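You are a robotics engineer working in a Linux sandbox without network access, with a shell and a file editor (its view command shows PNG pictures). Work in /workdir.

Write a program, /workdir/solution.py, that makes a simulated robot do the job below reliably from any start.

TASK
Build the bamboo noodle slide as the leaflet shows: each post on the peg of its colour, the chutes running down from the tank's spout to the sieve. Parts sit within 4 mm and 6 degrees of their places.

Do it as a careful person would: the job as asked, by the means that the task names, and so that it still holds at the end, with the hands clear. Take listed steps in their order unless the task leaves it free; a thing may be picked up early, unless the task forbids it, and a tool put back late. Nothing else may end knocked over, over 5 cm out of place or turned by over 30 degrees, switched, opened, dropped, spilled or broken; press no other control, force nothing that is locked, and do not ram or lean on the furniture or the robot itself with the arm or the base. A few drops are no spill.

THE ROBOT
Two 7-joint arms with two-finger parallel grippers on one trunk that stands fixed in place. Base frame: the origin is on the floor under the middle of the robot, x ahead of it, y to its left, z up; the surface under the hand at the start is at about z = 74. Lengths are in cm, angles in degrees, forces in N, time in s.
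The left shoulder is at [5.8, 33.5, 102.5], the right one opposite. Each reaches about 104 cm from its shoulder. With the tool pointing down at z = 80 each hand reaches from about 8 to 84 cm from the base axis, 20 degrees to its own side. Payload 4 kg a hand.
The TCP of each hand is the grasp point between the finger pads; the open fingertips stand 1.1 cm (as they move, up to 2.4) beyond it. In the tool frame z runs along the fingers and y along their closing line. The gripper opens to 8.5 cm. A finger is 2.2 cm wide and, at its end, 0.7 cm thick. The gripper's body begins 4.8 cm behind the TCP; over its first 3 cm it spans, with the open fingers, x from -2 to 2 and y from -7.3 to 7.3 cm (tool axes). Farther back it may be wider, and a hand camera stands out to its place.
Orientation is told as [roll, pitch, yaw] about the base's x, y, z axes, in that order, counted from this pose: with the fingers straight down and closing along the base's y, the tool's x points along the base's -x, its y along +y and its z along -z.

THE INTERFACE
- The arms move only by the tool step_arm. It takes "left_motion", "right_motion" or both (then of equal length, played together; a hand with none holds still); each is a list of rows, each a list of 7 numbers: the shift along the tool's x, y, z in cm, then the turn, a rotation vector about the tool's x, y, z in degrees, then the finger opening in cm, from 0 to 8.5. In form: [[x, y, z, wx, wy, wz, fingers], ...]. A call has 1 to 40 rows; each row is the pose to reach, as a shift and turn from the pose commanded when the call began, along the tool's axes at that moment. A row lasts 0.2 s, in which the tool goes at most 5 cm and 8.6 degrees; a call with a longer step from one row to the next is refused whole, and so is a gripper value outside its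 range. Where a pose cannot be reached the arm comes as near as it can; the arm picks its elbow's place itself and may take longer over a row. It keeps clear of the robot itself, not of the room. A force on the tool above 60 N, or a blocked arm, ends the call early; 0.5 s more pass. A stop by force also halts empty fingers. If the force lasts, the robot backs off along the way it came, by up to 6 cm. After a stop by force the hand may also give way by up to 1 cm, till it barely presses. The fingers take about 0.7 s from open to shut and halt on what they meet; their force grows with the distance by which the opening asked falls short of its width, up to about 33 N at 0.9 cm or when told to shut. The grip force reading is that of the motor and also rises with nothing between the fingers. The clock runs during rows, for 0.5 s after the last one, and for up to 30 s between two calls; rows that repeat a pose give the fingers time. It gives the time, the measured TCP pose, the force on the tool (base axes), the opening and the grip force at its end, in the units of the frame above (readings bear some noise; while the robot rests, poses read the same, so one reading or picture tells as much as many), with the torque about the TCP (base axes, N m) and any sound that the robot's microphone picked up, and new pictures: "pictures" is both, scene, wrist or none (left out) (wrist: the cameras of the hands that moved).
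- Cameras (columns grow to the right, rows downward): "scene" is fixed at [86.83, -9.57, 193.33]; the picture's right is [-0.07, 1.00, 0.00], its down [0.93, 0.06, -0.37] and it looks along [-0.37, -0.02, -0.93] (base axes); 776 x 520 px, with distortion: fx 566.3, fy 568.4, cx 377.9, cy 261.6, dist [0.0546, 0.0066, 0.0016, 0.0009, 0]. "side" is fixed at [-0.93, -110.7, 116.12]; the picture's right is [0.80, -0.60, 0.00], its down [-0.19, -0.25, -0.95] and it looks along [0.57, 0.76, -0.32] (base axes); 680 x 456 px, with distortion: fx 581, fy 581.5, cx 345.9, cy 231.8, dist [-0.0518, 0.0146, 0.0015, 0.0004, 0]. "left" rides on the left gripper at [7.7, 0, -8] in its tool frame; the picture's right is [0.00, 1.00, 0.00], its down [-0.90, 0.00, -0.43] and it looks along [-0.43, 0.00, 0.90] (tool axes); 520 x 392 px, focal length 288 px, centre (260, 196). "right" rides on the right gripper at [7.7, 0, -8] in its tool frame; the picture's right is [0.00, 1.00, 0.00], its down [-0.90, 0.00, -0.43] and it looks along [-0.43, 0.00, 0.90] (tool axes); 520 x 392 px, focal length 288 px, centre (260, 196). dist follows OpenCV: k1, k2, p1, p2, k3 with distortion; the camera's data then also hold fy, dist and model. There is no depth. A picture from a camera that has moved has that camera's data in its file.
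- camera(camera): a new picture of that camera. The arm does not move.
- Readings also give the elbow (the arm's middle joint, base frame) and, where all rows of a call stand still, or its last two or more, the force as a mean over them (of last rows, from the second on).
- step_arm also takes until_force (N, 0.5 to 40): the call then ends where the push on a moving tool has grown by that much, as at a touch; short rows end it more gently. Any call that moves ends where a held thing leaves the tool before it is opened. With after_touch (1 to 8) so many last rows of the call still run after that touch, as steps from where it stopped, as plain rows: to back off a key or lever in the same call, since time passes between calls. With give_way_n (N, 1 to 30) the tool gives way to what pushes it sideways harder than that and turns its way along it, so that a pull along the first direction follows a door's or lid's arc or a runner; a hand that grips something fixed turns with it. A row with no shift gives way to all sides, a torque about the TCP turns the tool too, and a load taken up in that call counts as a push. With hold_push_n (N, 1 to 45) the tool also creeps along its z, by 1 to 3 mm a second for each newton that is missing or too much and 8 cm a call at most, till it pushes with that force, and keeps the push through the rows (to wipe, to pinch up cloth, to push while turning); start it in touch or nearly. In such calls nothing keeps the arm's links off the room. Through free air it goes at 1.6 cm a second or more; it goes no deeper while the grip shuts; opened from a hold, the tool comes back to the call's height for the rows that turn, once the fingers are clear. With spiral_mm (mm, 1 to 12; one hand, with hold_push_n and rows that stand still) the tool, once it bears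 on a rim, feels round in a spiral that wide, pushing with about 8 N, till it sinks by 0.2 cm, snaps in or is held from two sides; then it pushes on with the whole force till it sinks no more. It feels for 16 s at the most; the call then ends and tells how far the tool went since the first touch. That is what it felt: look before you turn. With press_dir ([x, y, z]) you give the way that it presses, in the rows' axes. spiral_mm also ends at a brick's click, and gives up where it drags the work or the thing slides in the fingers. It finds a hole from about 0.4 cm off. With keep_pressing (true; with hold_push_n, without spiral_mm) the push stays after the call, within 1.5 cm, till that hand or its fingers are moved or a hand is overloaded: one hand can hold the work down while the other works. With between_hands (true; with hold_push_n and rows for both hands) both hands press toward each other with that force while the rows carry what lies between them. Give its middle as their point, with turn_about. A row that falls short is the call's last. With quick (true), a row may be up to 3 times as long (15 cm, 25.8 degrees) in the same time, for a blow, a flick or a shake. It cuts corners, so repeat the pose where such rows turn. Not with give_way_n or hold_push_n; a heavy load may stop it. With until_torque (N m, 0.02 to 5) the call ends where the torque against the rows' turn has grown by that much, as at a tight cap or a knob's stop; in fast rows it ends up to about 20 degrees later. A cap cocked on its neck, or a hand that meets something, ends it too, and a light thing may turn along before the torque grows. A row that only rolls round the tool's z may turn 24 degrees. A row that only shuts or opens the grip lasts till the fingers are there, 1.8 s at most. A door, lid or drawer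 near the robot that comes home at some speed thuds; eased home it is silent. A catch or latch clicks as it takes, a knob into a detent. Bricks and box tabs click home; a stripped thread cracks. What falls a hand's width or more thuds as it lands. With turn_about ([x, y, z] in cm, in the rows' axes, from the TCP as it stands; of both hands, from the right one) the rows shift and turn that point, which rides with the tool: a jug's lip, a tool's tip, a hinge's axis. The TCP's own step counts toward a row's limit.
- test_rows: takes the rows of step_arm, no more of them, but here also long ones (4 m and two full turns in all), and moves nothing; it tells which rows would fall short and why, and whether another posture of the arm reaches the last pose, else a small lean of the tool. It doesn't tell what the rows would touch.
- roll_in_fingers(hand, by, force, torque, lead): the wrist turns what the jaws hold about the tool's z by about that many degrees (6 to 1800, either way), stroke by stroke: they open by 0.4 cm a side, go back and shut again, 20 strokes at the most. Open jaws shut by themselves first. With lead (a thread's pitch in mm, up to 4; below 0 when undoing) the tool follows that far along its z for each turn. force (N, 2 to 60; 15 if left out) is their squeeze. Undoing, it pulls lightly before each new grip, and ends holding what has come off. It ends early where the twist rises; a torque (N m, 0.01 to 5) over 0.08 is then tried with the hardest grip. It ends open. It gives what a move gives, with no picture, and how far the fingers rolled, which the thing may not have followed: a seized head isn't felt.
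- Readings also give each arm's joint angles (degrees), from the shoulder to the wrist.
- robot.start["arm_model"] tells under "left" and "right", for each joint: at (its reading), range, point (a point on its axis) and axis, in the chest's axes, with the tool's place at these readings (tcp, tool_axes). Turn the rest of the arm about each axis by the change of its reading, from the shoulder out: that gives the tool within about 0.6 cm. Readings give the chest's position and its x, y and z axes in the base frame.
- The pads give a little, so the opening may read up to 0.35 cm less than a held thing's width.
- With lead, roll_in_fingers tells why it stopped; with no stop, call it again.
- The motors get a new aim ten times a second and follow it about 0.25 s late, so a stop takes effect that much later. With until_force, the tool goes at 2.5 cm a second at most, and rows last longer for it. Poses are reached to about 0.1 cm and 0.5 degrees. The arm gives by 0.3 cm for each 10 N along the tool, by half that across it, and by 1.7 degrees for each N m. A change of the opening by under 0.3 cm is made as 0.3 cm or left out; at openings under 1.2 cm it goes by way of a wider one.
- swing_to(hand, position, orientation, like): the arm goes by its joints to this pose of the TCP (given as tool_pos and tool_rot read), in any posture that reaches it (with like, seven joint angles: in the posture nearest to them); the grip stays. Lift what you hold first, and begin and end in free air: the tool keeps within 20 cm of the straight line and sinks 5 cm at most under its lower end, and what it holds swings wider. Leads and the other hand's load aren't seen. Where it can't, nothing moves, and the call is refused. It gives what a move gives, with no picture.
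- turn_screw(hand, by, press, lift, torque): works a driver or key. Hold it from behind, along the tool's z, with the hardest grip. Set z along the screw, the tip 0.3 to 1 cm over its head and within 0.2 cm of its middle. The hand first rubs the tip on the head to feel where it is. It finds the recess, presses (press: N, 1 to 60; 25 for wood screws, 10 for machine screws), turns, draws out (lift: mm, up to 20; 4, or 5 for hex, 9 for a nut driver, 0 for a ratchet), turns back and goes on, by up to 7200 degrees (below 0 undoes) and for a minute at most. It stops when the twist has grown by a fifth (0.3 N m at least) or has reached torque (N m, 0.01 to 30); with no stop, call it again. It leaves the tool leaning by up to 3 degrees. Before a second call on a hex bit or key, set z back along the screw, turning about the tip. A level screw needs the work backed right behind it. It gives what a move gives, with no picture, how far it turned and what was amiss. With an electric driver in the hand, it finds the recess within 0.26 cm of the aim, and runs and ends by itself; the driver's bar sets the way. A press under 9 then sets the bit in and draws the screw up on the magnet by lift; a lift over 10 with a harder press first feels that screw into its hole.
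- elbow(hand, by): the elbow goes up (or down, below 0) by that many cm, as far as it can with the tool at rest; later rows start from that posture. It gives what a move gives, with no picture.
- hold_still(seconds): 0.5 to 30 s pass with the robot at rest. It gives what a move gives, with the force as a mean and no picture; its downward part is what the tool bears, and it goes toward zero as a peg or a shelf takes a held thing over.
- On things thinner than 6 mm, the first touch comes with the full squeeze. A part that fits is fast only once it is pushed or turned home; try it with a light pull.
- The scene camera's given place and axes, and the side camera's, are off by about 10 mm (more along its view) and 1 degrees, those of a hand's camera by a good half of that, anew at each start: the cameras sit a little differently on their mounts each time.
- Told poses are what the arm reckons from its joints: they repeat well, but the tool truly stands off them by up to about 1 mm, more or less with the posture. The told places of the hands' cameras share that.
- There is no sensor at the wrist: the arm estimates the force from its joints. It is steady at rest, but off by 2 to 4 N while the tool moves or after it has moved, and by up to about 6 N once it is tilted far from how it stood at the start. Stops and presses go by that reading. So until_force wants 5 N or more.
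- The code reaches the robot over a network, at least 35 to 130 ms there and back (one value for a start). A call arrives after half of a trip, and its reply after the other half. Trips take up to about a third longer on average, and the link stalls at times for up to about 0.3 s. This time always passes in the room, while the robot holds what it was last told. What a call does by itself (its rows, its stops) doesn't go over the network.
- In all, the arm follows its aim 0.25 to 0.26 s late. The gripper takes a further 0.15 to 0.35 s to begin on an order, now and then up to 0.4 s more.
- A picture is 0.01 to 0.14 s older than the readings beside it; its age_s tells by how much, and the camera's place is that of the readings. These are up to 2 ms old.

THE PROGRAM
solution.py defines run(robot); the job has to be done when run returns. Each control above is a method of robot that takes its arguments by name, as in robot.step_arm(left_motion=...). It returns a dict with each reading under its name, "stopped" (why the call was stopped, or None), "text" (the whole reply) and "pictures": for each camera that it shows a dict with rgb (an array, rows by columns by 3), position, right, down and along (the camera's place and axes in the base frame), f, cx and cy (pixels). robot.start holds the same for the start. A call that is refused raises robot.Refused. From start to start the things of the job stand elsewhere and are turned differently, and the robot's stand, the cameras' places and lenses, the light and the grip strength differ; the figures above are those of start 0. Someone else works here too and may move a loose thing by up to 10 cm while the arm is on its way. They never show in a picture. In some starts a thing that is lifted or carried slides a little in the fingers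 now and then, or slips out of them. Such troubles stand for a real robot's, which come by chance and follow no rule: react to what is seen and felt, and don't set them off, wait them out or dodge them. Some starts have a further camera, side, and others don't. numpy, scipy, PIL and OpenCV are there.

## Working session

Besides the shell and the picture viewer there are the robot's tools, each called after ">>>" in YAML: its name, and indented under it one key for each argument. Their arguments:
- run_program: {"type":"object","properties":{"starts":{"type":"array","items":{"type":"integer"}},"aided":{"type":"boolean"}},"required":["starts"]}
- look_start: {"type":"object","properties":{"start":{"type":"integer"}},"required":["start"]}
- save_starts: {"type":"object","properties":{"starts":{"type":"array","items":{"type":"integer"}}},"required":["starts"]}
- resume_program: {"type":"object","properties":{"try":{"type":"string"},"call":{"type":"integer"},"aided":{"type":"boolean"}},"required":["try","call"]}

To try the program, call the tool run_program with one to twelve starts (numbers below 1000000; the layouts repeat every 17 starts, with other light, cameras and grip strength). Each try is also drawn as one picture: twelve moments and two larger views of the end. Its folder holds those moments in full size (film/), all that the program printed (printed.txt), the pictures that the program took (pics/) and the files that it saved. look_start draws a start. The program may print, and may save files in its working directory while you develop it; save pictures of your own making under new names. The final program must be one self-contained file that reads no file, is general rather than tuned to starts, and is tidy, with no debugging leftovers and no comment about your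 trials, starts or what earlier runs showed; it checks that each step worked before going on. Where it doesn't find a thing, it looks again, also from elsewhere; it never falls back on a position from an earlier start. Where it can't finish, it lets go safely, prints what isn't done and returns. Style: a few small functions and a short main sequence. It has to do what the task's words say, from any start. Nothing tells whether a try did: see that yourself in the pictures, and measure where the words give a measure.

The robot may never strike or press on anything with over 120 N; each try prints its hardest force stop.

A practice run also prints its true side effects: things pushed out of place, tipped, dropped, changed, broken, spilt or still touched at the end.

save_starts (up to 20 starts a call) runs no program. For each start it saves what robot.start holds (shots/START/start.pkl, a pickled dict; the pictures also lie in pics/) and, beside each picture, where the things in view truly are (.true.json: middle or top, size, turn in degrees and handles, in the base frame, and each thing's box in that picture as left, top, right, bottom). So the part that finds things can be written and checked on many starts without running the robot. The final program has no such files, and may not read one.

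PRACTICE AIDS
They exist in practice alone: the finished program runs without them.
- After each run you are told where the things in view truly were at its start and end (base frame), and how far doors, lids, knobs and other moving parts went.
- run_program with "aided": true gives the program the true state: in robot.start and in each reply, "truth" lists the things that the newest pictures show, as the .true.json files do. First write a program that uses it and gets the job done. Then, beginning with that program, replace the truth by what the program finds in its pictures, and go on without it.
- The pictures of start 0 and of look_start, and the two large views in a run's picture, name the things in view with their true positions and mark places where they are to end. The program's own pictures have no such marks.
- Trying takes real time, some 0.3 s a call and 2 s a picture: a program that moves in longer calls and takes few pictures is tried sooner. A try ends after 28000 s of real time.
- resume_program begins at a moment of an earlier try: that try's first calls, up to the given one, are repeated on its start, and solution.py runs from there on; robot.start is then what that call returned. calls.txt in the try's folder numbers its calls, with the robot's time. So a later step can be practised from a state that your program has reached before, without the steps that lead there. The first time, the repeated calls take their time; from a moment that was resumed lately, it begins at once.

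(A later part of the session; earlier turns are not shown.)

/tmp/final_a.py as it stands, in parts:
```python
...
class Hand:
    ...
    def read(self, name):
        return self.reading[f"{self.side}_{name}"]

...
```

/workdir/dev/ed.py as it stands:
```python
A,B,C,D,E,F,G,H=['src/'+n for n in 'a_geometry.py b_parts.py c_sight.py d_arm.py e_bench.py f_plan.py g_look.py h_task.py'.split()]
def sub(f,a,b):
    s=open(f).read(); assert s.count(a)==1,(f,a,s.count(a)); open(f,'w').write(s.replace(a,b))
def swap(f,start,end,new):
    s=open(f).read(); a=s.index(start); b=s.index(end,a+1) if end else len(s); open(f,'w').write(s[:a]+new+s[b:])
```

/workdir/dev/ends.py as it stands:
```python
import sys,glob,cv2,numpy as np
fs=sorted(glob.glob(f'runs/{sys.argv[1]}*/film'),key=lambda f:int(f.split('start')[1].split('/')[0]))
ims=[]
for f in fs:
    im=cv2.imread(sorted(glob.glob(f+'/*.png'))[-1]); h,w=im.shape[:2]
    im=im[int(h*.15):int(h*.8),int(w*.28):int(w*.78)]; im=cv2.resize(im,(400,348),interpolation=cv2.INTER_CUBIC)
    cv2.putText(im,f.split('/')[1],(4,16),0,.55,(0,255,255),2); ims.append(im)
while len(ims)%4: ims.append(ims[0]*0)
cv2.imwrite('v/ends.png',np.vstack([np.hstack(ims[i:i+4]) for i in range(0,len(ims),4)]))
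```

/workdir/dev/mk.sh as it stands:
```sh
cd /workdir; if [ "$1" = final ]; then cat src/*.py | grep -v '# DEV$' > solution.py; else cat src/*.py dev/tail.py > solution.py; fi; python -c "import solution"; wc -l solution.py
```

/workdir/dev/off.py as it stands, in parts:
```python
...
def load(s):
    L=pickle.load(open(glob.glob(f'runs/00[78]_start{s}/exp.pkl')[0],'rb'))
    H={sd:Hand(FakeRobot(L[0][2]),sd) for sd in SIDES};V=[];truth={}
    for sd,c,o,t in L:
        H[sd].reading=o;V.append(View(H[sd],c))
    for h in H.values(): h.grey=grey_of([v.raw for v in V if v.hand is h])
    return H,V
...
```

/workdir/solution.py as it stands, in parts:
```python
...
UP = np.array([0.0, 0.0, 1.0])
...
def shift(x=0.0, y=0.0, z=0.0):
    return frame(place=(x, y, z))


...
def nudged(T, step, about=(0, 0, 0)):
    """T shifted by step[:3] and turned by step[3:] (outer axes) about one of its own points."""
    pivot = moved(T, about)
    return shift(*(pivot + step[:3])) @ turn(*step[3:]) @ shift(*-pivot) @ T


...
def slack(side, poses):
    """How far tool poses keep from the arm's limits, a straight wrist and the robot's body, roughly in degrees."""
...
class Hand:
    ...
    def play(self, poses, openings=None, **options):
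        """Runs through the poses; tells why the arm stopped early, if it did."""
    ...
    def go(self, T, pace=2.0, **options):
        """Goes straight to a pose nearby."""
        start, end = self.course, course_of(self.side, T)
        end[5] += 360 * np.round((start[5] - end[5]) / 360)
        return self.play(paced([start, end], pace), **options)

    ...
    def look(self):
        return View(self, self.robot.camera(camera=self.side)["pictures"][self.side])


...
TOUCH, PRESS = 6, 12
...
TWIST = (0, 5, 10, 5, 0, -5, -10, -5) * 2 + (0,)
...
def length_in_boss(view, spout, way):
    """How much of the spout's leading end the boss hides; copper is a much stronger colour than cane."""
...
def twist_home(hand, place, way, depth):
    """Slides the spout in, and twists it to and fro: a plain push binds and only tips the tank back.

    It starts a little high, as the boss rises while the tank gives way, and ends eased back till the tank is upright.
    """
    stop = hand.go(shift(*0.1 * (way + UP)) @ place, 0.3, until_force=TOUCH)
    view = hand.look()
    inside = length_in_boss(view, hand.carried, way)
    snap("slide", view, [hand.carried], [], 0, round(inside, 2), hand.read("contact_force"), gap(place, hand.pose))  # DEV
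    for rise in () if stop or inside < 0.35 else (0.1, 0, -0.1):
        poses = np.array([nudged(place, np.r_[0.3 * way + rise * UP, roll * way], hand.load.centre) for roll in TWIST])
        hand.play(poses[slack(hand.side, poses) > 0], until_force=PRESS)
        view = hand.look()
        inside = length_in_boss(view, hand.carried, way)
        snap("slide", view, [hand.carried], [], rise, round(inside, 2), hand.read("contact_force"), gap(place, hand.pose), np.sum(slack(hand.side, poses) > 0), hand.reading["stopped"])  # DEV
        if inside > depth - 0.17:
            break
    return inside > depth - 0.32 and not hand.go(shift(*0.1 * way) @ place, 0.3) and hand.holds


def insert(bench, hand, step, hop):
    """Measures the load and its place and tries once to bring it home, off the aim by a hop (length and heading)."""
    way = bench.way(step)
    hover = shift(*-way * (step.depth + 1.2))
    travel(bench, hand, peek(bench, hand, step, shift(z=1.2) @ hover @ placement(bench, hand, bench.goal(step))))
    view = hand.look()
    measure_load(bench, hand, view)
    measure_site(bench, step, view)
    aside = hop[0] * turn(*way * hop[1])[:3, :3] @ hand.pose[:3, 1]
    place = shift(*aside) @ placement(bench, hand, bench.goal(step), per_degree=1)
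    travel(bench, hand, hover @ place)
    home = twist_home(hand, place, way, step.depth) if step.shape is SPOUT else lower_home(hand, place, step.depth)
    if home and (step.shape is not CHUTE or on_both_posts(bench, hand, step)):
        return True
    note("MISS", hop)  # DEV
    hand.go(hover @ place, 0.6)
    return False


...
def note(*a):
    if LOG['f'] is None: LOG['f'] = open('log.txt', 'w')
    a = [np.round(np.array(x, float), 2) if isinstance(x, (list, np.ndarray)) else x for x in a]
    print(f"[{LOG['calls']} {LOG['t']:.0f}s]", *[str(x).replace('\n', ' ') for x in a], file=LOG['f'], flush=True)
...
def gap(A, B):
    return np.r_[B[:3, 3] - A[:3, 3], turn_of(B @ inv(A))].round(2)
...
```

```bash
cd /workdir && python dev/ends.py 054; cat src/f_plan.py | sed -n 100,330p | cut -c1-170
```

```text
    return list(filter(usable, shape.grips))


def plan_move(hands, thing, goal, room, whim, firm=True, bound=np.inf):
    """The cheapest way to take a thing to a goal in one grip; whims are random costs that vary a second try."""
    grips, best = [grip for grip in usable_grips(thing.shape) if grip.firm or not firm], NO_PLAN
    tools = thing.shape.spins[None] @ np.array([grip.T for grip in grips])[:, None]
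    for hand in hands:
        picks, places = thing.T @ tools, goal @ tools
        pick_costs, place_costs = strain(hand.side, picks) + whim(picks.shape[:2]), strain(hand.side, places)
        own = np.array([grip.cost for grip in grips]) + whim(len(grips))
        floors = own + pick_costs.min(1) + place_costs.min(1)
        for k in np.argsort(floors):
            spare = min(bound, best.cost) - own[k]
            if floors[k] >= spare + own[k]:
                break
            first, pick = room.cheapest(hand.side, picks[k], pick_costs[k], grips[k], spare - place_costs[k].min())
            if pick is not None:
                second, place = room.cheapest(hand.side, places[k], place_costs[k], grips[k], spare - first)
                if place is not None:
                    best = Plan(own[k] + first + second, hand, thing, grips[k], pick, place)
    return best


def free_spots(shape, rest, room, area, near):
    """Poses for a resting shape on level ground; first the roomy ones clear of the base, central and near a point."""
    (edge, right), (_, left) = area
    flat, base, spots = cKDTree(room.points[:, :2]), cKDTree(room.things[0].skin[:, :2]), []
    yaws = (0,) if shape.is_round and abs(rest[2, 2]) > 0.99 else range(0, 360, 45)
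    for x, y, yaw in itertools.product(np.arange(edge + 5, 75, 2.0), np.arange(right + 8, left - 8, 2.0), yaws):
        spot = shift(x, y) @ turn(z=yaw) @ rest
        foot = moved(spot, shape.skin[::9])
        space = min(flat.query(foot[:, :2], distance_upper_bound=7)[0].min(), 6, foot[:, 0].min() - edge)
        if space > 2:
            heights = ground(np.vstack([foot + (a, b, 0) for a in (-1, 1) for b in (-1, 1)]), room.things, 0)
            if np.ptp(heights) == 0 and heights[0] < TABLE_TOP + BASE_TOP - 0.1:
                space += min(base.query(foot[:, :2])[0].min(), 11) / 2
                cost = abs(x - 48) / 10 + np.hypot(x - near[0], y - near[1]) / 12 - space
                spots.append((cost, shift(z=heights[0]) @ spot))
    return [spot for _, spot in sorted(spots, key=lambda pair: pair[0])]


def within_reach(side, courses, wanted):
    """The courses, each moved toward or away from the shoulder as little as it takes to have the wanted slack."""
    out = courses[:, :2] - shoulder(side)[:2]
    way = np.c_[unit(out) * np.sign(48 - norm(out, axis=1, keepdims=True)), np.zeros((len(out), 4))]
    tries = courses[:, None] + np.arange(0, 20, 0.5)[:, None] * way[:, None]
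    good = slack(side, poses_of(tries)) >= wanted
    return tries[np.arange(len(tries)), good.argmax(1)] if good.any(1).all() else None


def high_route(hand, goal):
    """Three legs to a high pose that keep above anything that may stand on the table."""
    start, end = hand.course, course_of(hand.side, goal)
    raised = np.r_[start[:2], max(start[2], CRUISE - 2), start[3:]]
    return [start, raised], [raised, end], [end, end]


def humped(path, clear):
    """A path with heights as low as are clear; it climbs ahead of what is in its way and has no dips."""
    def rising(courses):
        height = min(path[[0, -1], 2])
        for course in courses:
            while height < CRUISE + 20 and not clear(np.r_[course[:2], height, course[3:]][None]):
                height += 1.5
            yield height

    heights, stations = np.minimum([*rising(path)], [*rising(path[::-1])][::-1]), np.arange(len(path))
    heights[[0, -1]] = np.maximum(heights, path[:, 2])[[0, -1]]
    return np.c_[path[:, :2], (heights - 1.5 * np.abs(stations[:, None] - stations)).max(1), path[:, 3:]]


def bowed_paths(hand, path, clear, edge):
    """A path bowed this way and that, and humped; first where a load is low and far from the table's near edge."""
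    def hazard(path):
        x, _, z, _ = (poses_of(path) @ [*(hand.load.centre if hand.load else (0, 0, 0)), 1]).T
        return np.mean(z + 0.6 * np.maximum(0, edge + 20 - x))

    arc = np.sin(np.linspace(0, np.pi, len(path)))[:, None] * np.eye(6)[0] * norm(path[-1, :2] - path[0, :2])
    yield from sorted((humped(path + bow * arc, clear) for bow in (0, 0.12, -0.12, 0.24)), key=hazard)


def line(*stops):
    """Closely spaced courses that run straight from stop to stop."""
    return np.vstack([np.linspace(a, b, int(max(norm((b - a)[:3]) / 1.5, norm((b - a)[3:]) / 6)) + 2)
                      for a, b in zip(stops, stops[1:])])


def way_out(course, clear):
    """The nearest course, at or beside the one given, from which the hand can rise freely."""
    for far, yaw in [(0, 0), *itertools.product((2, 4, 7), range(0, 360, 30))]:
        aside = course + far * np.r_[turn(z=yaw)[:2, 0], 0.5, 0, 0, 0]
        if clear(line(course, aside, np.r_[aside[:2], max(aside[2], CRUISE + 3), aside[3:]])):
            return aside
    return course


def route(hand, goal, room, opening, edge):
    """Three legs to a pose: up, across (level if the hand is empty) and down; or straight to one nearby."""
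    def clear(boxes, least, leg):
        leg = within_reach(hand.side, leg, wanted)
        return leg is not None and all((np.array(room.gaps(hand.side, T, boxes, hand.load)) >= least).all()
                                       for T in poses_of(leg))

    start, end = hand.course, course_of(hand.side, goal)
    wanted = min(8, slack(hand.side, poses_of([start, end])).min() - 0.01)
    width = round(min(hand.read("gripper_width"), WIDE_OPEN), 1)
    openings = (width, width, width) if hand.load else (width, max(width, opening), opening)
    boxes = [gripper_boxes(min(width, each), each) for each in openings]
    first, last = (0.6 * np.minimum(room.gaps(hand.side, poses_of(course), box, hand.load), 1) - 0.01
                   for course, box in ((start, boxes[0]), (end, boxes[2])))
    if len(line(start, end)) < 9 and clear(boxes[1], np.minimum(first, last) / 0.65, line(start, end)):
        return [start] * 2, within_reach(hand.side, line(start, end), wanted), [end] * 2
    leaving, crossing, arriving = (partial(clear, *pair) for pair in zip(boxes, (first, 2, last)))
    for sidestep in (False, True):
        out, back = (way_out(start, leaving), way_out(end, arriving)) if sidestep else (start, end)
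        path = line(out, back)
        level = [] if hand.load else [np.c_[path[:, :2], np.full(len(path), path[:, 2].max()), path[:, 3:]]]
        for path in itertools.chain(level, bowed_paths(hand, path, crossing, edge)):
            for floor in path[:, 2].min() + np.arange(0, 30, 1.5):
                path[:, 2] = np.maximum(path[:, 2], floor)
                up, down = line(start, out, path[0]), line(path[-1], back, end)
                if leaving(up) and crossing(path) and arriving(down):
                    return [within_reach(hand.side, leg, wanted) for leg in (up, path, down)]
    raise Trouble("there is no clear way")
```

View /workdir/v/ends.png

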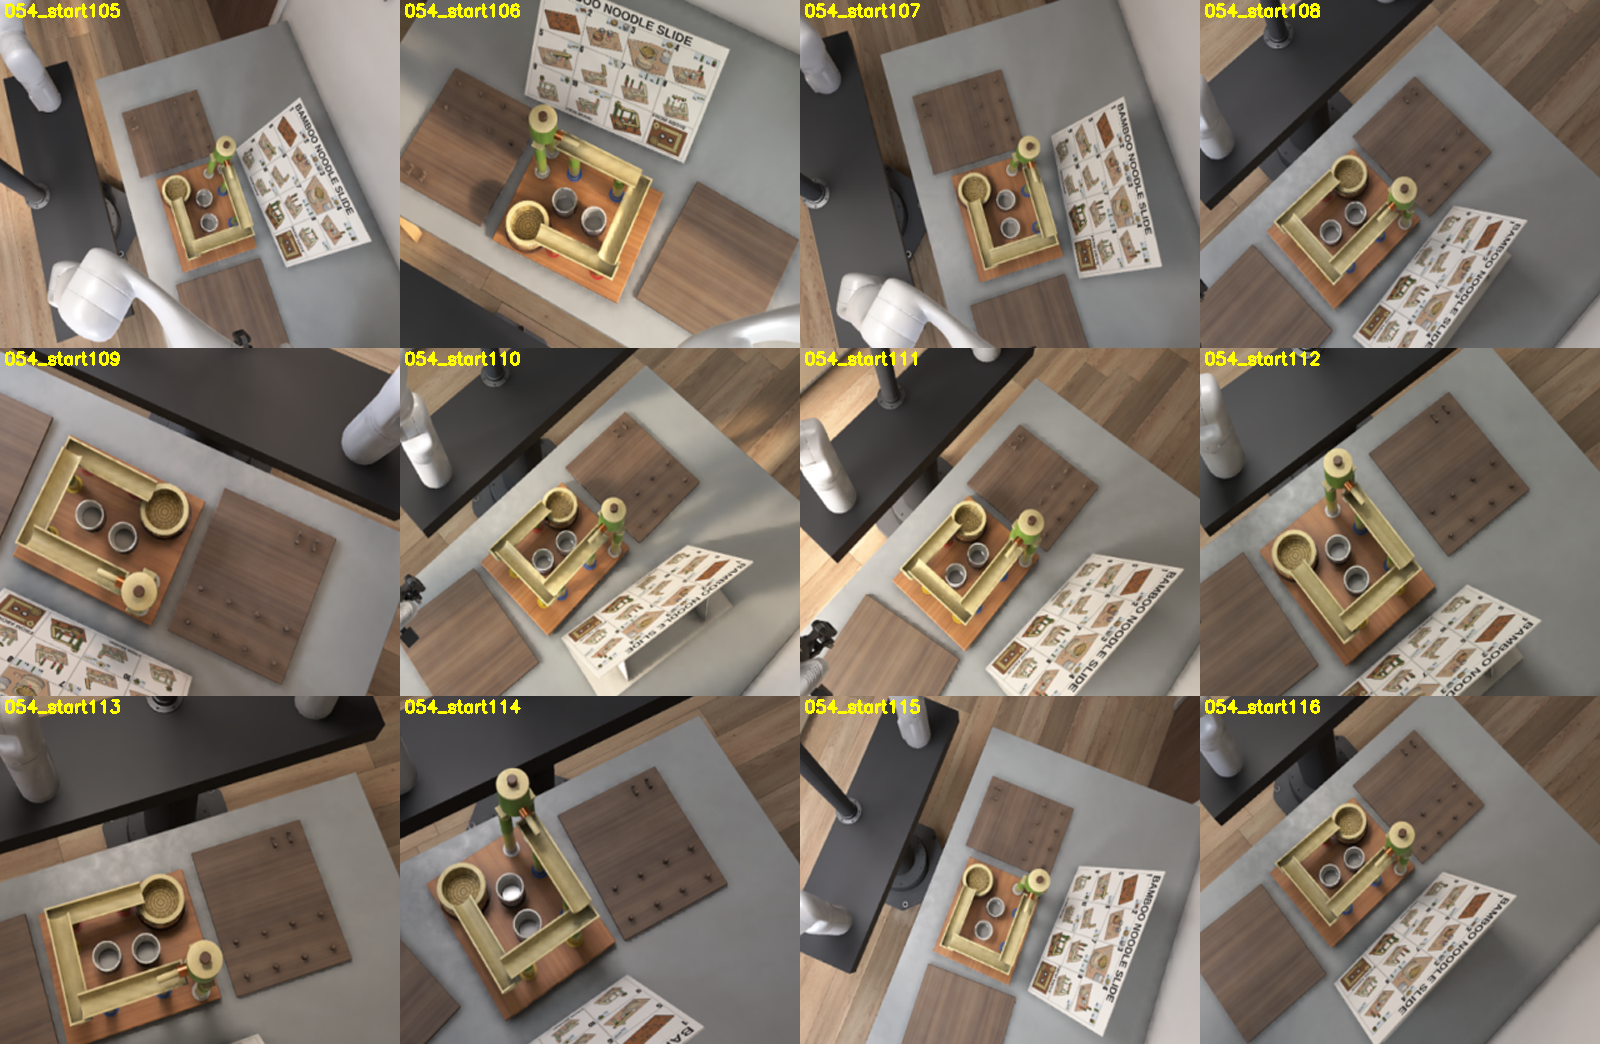

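```bash
cd /workdir && sed -n 64,82p runs/054_start113/log.txt | cut -c1-260; grep "^69 " runs/054_start113/replies.txt | cut -c1-500; echo; sed -n 80,120p runs/054_start114/log.txt | cut -c1-220
```

```text
[64 170s] plan 2 right 0.0 cup [44.91  9.72 77.22] yaw -179.3 tilt 3.7 [ 44.84   9.59  79.35   3.33  -1.57 165.76] [ 46.65 -27.86  80.01   0.     0.   270.21] False
[65 175s] travel right [44.72  9.33 83.84] None [-0.1  -0.07 -0.   -0.02 -0.1   0.14] [ 44.8  44.9  -3.5  79.3   1.5  52.4 -62.4]
[66 175s] measure #9 0.7 [-0.13 -0.14 -0.14 -3.32  1.57 -0.01] cup [44.84  9.71 77.08] yaw -179.3 tilt 0.0 
[68 179s] grasp None 5.47 5.56 31.4 [-0.06 -0.13  0.12  3.42 -1.6   0.16]
[69 180s] TROUBLE 2 the cup did not lift
[70 186s] travel right [ 42. -62. 108.] None [-0.02  0.03  0.06 -0.1  -0.   -0.2 ] [-26.3  21.1  19.6  74.9  -7.   85.2  45.4]
[71 191s] travel left [49.35  9.68 96.53] None [ 0.08 -0.01  0.05  0.   -0.1  -0.2 ] [ 36.   26.5  10.3  87.7  -3.3  63.1 -25.7]
[73 195s] travel left [47.14 22.9  98.84] None [-0.04  0.03 -0.08 -0.28  0.15  0.28] [ 23.9  20.   26.   96.  -21.9  69.7 -70.5]
[75 202s] travel left [42.55  5.76 96.53] None [-0.07 -0.   -0.05  0.21 -0.24 -0.19] [ 23.7  24.9 -14.8  91.    2.5  64.4  81.6]
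[76 202s] search 0.63 cup [44.64  9.45 76.96] yaw 179.6 tilt 0.4 
[76 202s] plan 2 right 0.8 cup [44.64  9.45 77.08] yaw 179.6 tilt 0.0 [ 44.43   9.45  79.18  -0.1  -15.   359.62] [ 46.65 -27.65  79.98 -15.    -0.05 270.21] False
[77 209s] travel left [ 42.  62. 108.] None [-0.05 -0.02  0.03  0.1   0.2   0.3 ] [-22.9  21.4  24.9  75.2  -9.1  85.3  47.4]
[78 217s] travel right [43.26  9.45 83.53] None [-0.2  -0.02  0.11  0.1  -0.1   0.15] [ 41.1  44.5 -23.8  88.4  40.2  48.7  95.2]
[79 217s] measure #10 0.62 [-0.13  0.17  0.   -0.    0.    0.03] cup [44.51  9.61 77.08] yaw 179.6 tilt 0.0 
[81 221s] grasp None 5.51 5.56 33.1 [ 0.13 -0.1  -0.05  0.1  -0.1   0.15]
[83 228s] travel right [ 46.48 -27.71  82.73] None [-0.04  0.1   0.13 -0.23  0.2  -0.12] [ 13.6  30.5  -6.  116.4  32.2  34.3  74.5]
[84 228s] load #11 0.38 [ 0.02  0.03  0.01  0.12  0.28 -0.08] 5.51 cup [ 46.7  -27.92  80.43] yaw 120.4 tilt 0.4 
[84 228s] site #12 0.42 [-0.05  0.12 -0.   -0.    0.    0.  ] base [ 46.95 -23.75  75.7 ] yaw -89.8 tilt 0.0 
[85 231s] travel right [ 46.42 -27.62  81.55] None [-0.01 -0.06 -0.04  0.   -0.16 -0.18] [ 15.   31.9  -5.  116.7  33.4  33.1  72.6]
69 step_arm {'right_motion': (5, [0.0, 0.01, -4.0, -0.0, -0.0, 0.0, 4.36])} time_s: 180.0 | left_tool_pos: [42.13, 61.98, 108.25] | left_tool_rot: [0.0, -0.1, 179.6] | left_contact_force: [-1.3, -1.3, -0.6] | left_torque: [0.33, -0.13, -0.1] | left_gripper_width: 8.53 | left_grip_force: 0.1 | left_joint angles: [-19.2, 22.0, 30.5, 74.7, -10.9, 86.3, 48.9] | left_elbow: [20.9, 38.91, 141.39] | right_tool_pos: [44.87, 9.69, 82.96] | right_tool_rot: [0.1, 0.0, 165.6] | right_contact_force: [-0.7, 0

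[84 234s] travel right [ 45.29 -25.3   87.31] stopped in row 10 (right hand): the held thing left the tool; the commanded pose is now the measured one [-4.32 32.96  0.4   0.52 -0.34 49.03] [ -25.7   36.3    7.    89.9   
[84 234s] TROUBLE 3 the right hand was stopped on its way
[85 237s] travel right [ 43.83 -57.58  96.53] None [ 0.04  0.02 -0.04  0.09  0.2   0.19] [ -25.    24.     8.5   91.4    0.    65.6 -107.3]
[87 243s] travel right [ 59.91 -50.07  98.84] None [ 0.02 -0.12  0.07  0.   -0.   -0.1 ] [-23.   48.9 -25.7  47.   24.3  98.5  24.8]
[89 247s] travel right [ 40.59 -43.04  98.84] None [-0.03  0.07 -0.09 -0.04 -0.13 -0.08] [-60.9  13.3 -62.3 111.9  26.7  58.4 106.5]
[90 247s] search 0.14 sieve [ 46.48 -61.29  77.02] yaw 179.4 tilt 10.3 
[91 253s] travel right [ 47.3   -7.71 107.41] None [ 0.03  0.01 -0.06 -0.    0.1   0.02] [-10.2  28.5 -56.   77.9  13.4  76.1  47.4]
[94 258s] travel right [ 59.18 -32.19 107.41] None [-0.06 -0.    0.03 -0.1   0.1   0.02] [-10.   32.   -5.7  59.6 -10.6  89.7  95.3]
[96 261s] travel right [ 39.52 -49.65 107.41] None [ 0.08 -0.02 -0.05 -0.    0.1   0.02] [-36.6  14.1  -1.   86.5 -10.9  87.5 126.8]
[98 264s] travel right [ 53.88 -63.47 107.41] None [-0.05  0.07  0.05 -0.   -0.19 -0.05] [-38.3  45.9   0.2  33.8 -11.3 108.7 125.6]
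[100 270s] travel right [ 45.56 -70.15 107.41] None [ 0.   -0.08 -0.04 -0.1  -0.29 -0.23] [-10.5  30.   47.5  70.5 -13.5  77.6 -36.2]
[102 273s] travel right [ 62.41 -44.21 107.41] None [-0.12  0.01  0.02  0.2  -0.    0.  ] [ 14.8  40.5  46.1  52.1 -15.2  91.6 -69. ]
[104 275s] travel right [ 47.27 -26.71 107.41] None [-0.01 -0.   -0.04  0.1   0.1  -0.02] [ 51.9  20.8  49.4  83.6  -2.   83.5 -94.1]
[106 279s] travel right [ 42. -62. 108.] None [ 0.09  0.01  0.13 -0.2   0.1   0.3 ] [-42.7  20.9  -5.2  74.6   1.7  84.6  37.4]
[107 283s] travel left [ 64.65  29.37 107.41] None [-0.02 -0.01  0.1  -0.2   0.1   0.08] [-5.9 41.  -6.3 43.5 -9.3 95.8 90.3]
[109 286s] travel left [ 41.42  17.96 107.41] None [ 0.05  0.04 -0.12  0.3   0.   -0.1 ] [  1.2   7.9 -12.5  94.4 -12.2  74.8  79.3]
[111 289s] travel left [ 54.53  -0.14 107.41] None [-0.02  0.01  0.09  0.1  -0.29 -0.03] [ 22.2  34.9 -12.1  55.2  -4.9  83.4  58.4]
[113 295s] travel left [ 46.53   0.02 107.41] None [ 0.01 -0.08 -0.01 -0.    0.29  0.07] [  57.6   38.7   31.    50.5   -7.2  102.  -122.4]
[115 298s] travel left [ 62.9   15.73 107.41] None [ 0.01  0.04 -0.01 -0.1  -0.1   0.08] [  31.1   48.9   31.9   29.9  -10.4  107.8 -101.4]
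[117 300s] travel left [ 41.77  28.91 107.41] None [ 0.05  0.08 -0.05 -0.1   0.    0.2 ] [  47.3    9.8   35.7   93.6    7.8   81.3 -103. ]
[118 300s] search 0.21 sieve [ 45.32 -62.19  78.58] yaw -179.0 tilt 10.9 
[118 300s] TROUBLE 3 the sieve cannot be reached
[119 310s] travel left [ 42.  62. 108.] None [ 0.17 -0.08  0.03  0.1   0.   -0.3 ] [-45.8  21.3 -10.   74.3   3.5  84.9  35.8]
[120 313s] travel right [ 48.79 -65.11  96.53] None [-0.04 -0.04  0.   -0.06 -0.08 -0.3 ] [-34.9  31.6   3.2  78.6  -1.7  66.3  -1.5]
[122 318s] travel right [ 52.03 -50.57  98.84] None [ 0.01 -0.    0.03  0.04 -0.13  0.22] [-24.5  31.3 -18.3  78.   21.4  77.8  62.5]
[124 326s] travel right [ 32.71 -57.6   98.84] None [ 0.02  0.02  0.07 -0.15  0.16  0.16] [ -19.6    3.6   30.3  116.3  -10.6   50.2 -144.4]
[125 326s] search 0.45 sieve [ 44.94 -60.87  80.74] yaw 175.6 tilt 14.4 
[125 326s] plan 3 right 6.1 sieve [ 44.94 -60.87  80.74] yaw 175.6 tilt 14.4 [ 41.78 -62.04  85.13 -10.68   9.66 116.53] [ 42.07 -29.82  82.46   0.    -0.   276.15] False
[126 335s] travel right [ 42.53 -61.21  89.49] None [-0.07 -0.01 -0.01  0.3   0.09 -0.16] [-23.6  31.7   7.2  95.2  12.6  56.8 -40.8]
[127 335s] measure #14 0.73 [-0.11  0.17  0.18  1.61  3.11 -1.95] sieve [ 44.93 -60.74  80.91] yaw 173.9 tilt 15.7 
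[129 339s] grasp None 1.0 1.05 39.9 [-0.17 -0.02 -0.34 -1.51 -3.25  1.89]
[131 347s] travel right [ 35.61 -30.88  87.27] None [-0.06  0.06 -0.06 -0.54  0.11  0.01] [-32.6  20.4 -44.7 127.   21.6  39.8  54.2]
[132 347s] load #15 0.74 [ 0.06  0.18  0.04  0.55 -0.42  0.16] 0.96 sieve [ 31.53 -30.28  83.8 ] yaw -39.0 tilt 0.5 
[132 347s] site #16 0.45 [ 0.08 -0.07  0.    0.    0.    0.08] base [ 46.23 -21.86  75.7 ] yaw 6.2 tilt 0.0 
[132 347s] support #17 0.51 [-0.01 -0.06  0.   -0.   -0.   -0.  ] tub [ 37.89 -30.38  77.65] yaw 6.2 tilt 0.0 
[133 350s] travel right [ 42.   -31.01  86.11] None [-0.01 -0.    0.04  0.43 -0.29  0.14] [-26.2  28.2 -39.7 117.5  26.6  42.8  51.2]
[134 353s] touch True 0.09 [1.8 1.7 0.9] [-0.04  0.01  0.09  0.05  0.11 -0.14]
[137 356s] placed #18 3 0.72 [-0.08  0.04  0.   -0.    0.    0.  ] [-0.08  0.04  0.  ] sieve [ 37.8  -30.35  78.95] yaw 6.2 tilt 0.0 
[137 356s] STEP 4
[137 356s] plan 4 right 3.1 red post [50.97 -1.87 77.3 ] yaw -180.0 tilt 0.0 [ 50.97  -1.87  79.02   0.    -0.   270.04] [ 56.24 -29.91  79.82   0.    -0.   186.22] False
[138 363s] travel right [50.97 -1.87 83.52] None [ 0.19 -0.06 -0.04 -0.2   0.2  -0.26] [ 15.5  49.2 -35.7  81.5  31.   59.   32.7]
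```

```bash
cd /workdir && python - <<'EOF'
exec(open('dev/ed.py').read())
sub(H, 'return inside > depth - 0.32 and', 'return inside > depth - 0.37 and')
EOF
sh dev/mk.sh final && python dev/unused.py; awk 'length>120' solution.py | wc -l; grep -n "DEV\|note(\|snap(\|open(\|pickle\|truth" solution.py; diff /tmp/final_a.py solution.py; cp solution.py /tmp/final_b.py; mkdir -p /tmp/src_055 && cp src/*.py /tmp/src_055/; python -c "import ast;ast.parse(open('solution.py').read())"
```

```text
2006 solution.py
unused local edges {'eye'}
undefined set()
longest functions [(19, 'peek'), (19, 'plan_move'), (22, 'next_move'), (28, 'leaflet_steps'), (28, 'route'), (33, 'fit')]
0
1568a1569
> TWIST = (0, 5, 10, 5, 0, -5, -10, -5) * 2 + (0,)
1721,1722c1722,1723
< def slide_home(hand, place, way, depth):
<     """Slides the spout in; it starts a little high, as the boss rises when the tank gives way before it.
---
> def twist_home(hand, place, way, depth):
>     """Slides the spout in, and twists it to and fro: a plain push binds and only tips the tank back.
1724c1725
<     After a longer push the hand eases back till the tank stands upright, so that it doesn't spring back when let go.
---
>     It starts a little high, as the boss rises while the tank gives way, and ends eased back till the tank is upright.
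1726,1727c1727,1732
<     for beyond, rise, short in ((0.1, 0.1, 0.22), (0.6, 0, 0.27), (0.9, -0.1, 0.37)):
<         hand.go(shift(*beyond * way + rise * UP) @ place, 0.3, until_force=TOUCH)
---
>     stop = hand.go(shift(*0.1 * (way + UP)) @ place, 0.3, until_force=TOUCH)
>     view = hand.look()
>     inside = length_in_boss(view, hand.carried, way)
>     for rise in () if stop or inside < 0.35 else (0.1, 0, -0.1):
>         poses = np.array([nudged(place, np.r_[0.3 * way + rise * UP, roll * way], hand.load.centre) for roll in TWIST])
>         hand.play(poses[slack(hand.side, poses) > 0], until_force=PRESS)
1730,1733c1735
<         if inside > depth - short:
<             eased = min(inside - depth + 0.05, 0.1) if beyond > 0.1 else beyond
<             return not hand.go(shift(*eased * way) @ place, 0.3) and hand.holds
<         if inside < 0.35:
---
>         if inside > depth - 0.17:
1735c1737
<     return False
---
>     return inside > depth - 0.37 and not hand.go(shift(*0.1 * way) @ place, 0.3) and hand.holds
1749c1751
<     home = slide_home(hand, place, way, step.depth) if step.shape is SPOUT else lower_home(hand, place, step.depth)
---
>     home = twist_home(hand, place, way, step.depth) if step.shape is SPOUT else lower_home(hand, place, step.depth)
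```

```bash
cd /workdir && python - <<'EOF'
exec(open('dev/ed.py').read())
swap(H, '    stop = hand.go(shift(*0.1 * (way + UP))', 'def insert(', '''    stop = hand.go(shift(*0.1 * (way + UP)) @ place, 0.3, until_force=TOUCH)
    inside = length_in_boss(hand.look(), hand.carried, way)
    note("slide", "#", round(inside, 2), hand.read("contact_force"), gap(place, hand.pose))  # DEV
    for rise in () if stop or inside < 0.35 else (0.1, 0, -0.1):
        poses = np.array([nudged(place, np.r_[0.3 * way + rise * UP, roll * way], hand.load.centre) for roll in TWIST])
        hand.play(poses[slack(hand.side, poses) > 0], until_force=PRESS)
        inside = length_in_boss(hand.look(), hand.carried, way)
        note("slide", "#", rise, round(inside, 2), hand.read("contact_force"), gap(place, hand.pose))  # DEV
        if inside > depth - 0.17:
            break
    return inside > depth - 0.37 and not hand.go(shift(*0.1 * way) @ place, 0.3) and hand.holds


''')
EOF
sh dev/mk.sh final && python dev/unused.py; awk 'length>120' solution.py | wc -l; grep -n "def twist_home" -A17 solution.py; cp solution.py /tmp/final_b.py; cp src/*.py /tmp/src_055/
```

```text
2004 solution.py
unused local edges {'eye'}
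undefined set()
longest functions [(19, 'peek'), (19, 'plan_move'), (22, 'next_move'), (28, 'leaflet_steps'), (28, 'route'), (33, 'fit')]
0
1722:def twist_home(hand, place, way, depth):
1723-    """Slides the spout in, and twists it to and fro: a plain push binds and only tips the tank back.
1724-
1725-    It starts a little high, as the boss rises while the tank gives way, and ends eased back till the tank is upright.
1726-    """
1727-    stop = hand.go(shift(*0.1 * (way + UP)) @ place, 0.3, until_force=TOUCH)
1728-    inside = length_in_boss(hand.look(), hand.carried, way)
1729-    for rise in () if stop or inside < 0.35 else (0.1, 0, -0.1):
1730-        poses = np.array([nudged(place, np.r_[0.3 * way + rise * UP, roll * way], hand.load.centre) for roll in TWIST])
1731-        hand.play(poses[slack(hand.side, poses) > 0], until_force=PRESS)
1732-        inside = length_in_boss(hand.look(), hand.carried, way)
1733-        if inside > depth - 0.17:
1734-            break
1735-    return inside > depth - 0.37 and not hand.go(shift(*0.1 * way) @ place, 0.3) and hand.holds
1736-
1737-
1738-def insert(bench, hand, step, hop):
1739-    """Measures the load and its place and tries once to bring it home, off the aim by a hop (length and heading)."""
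```

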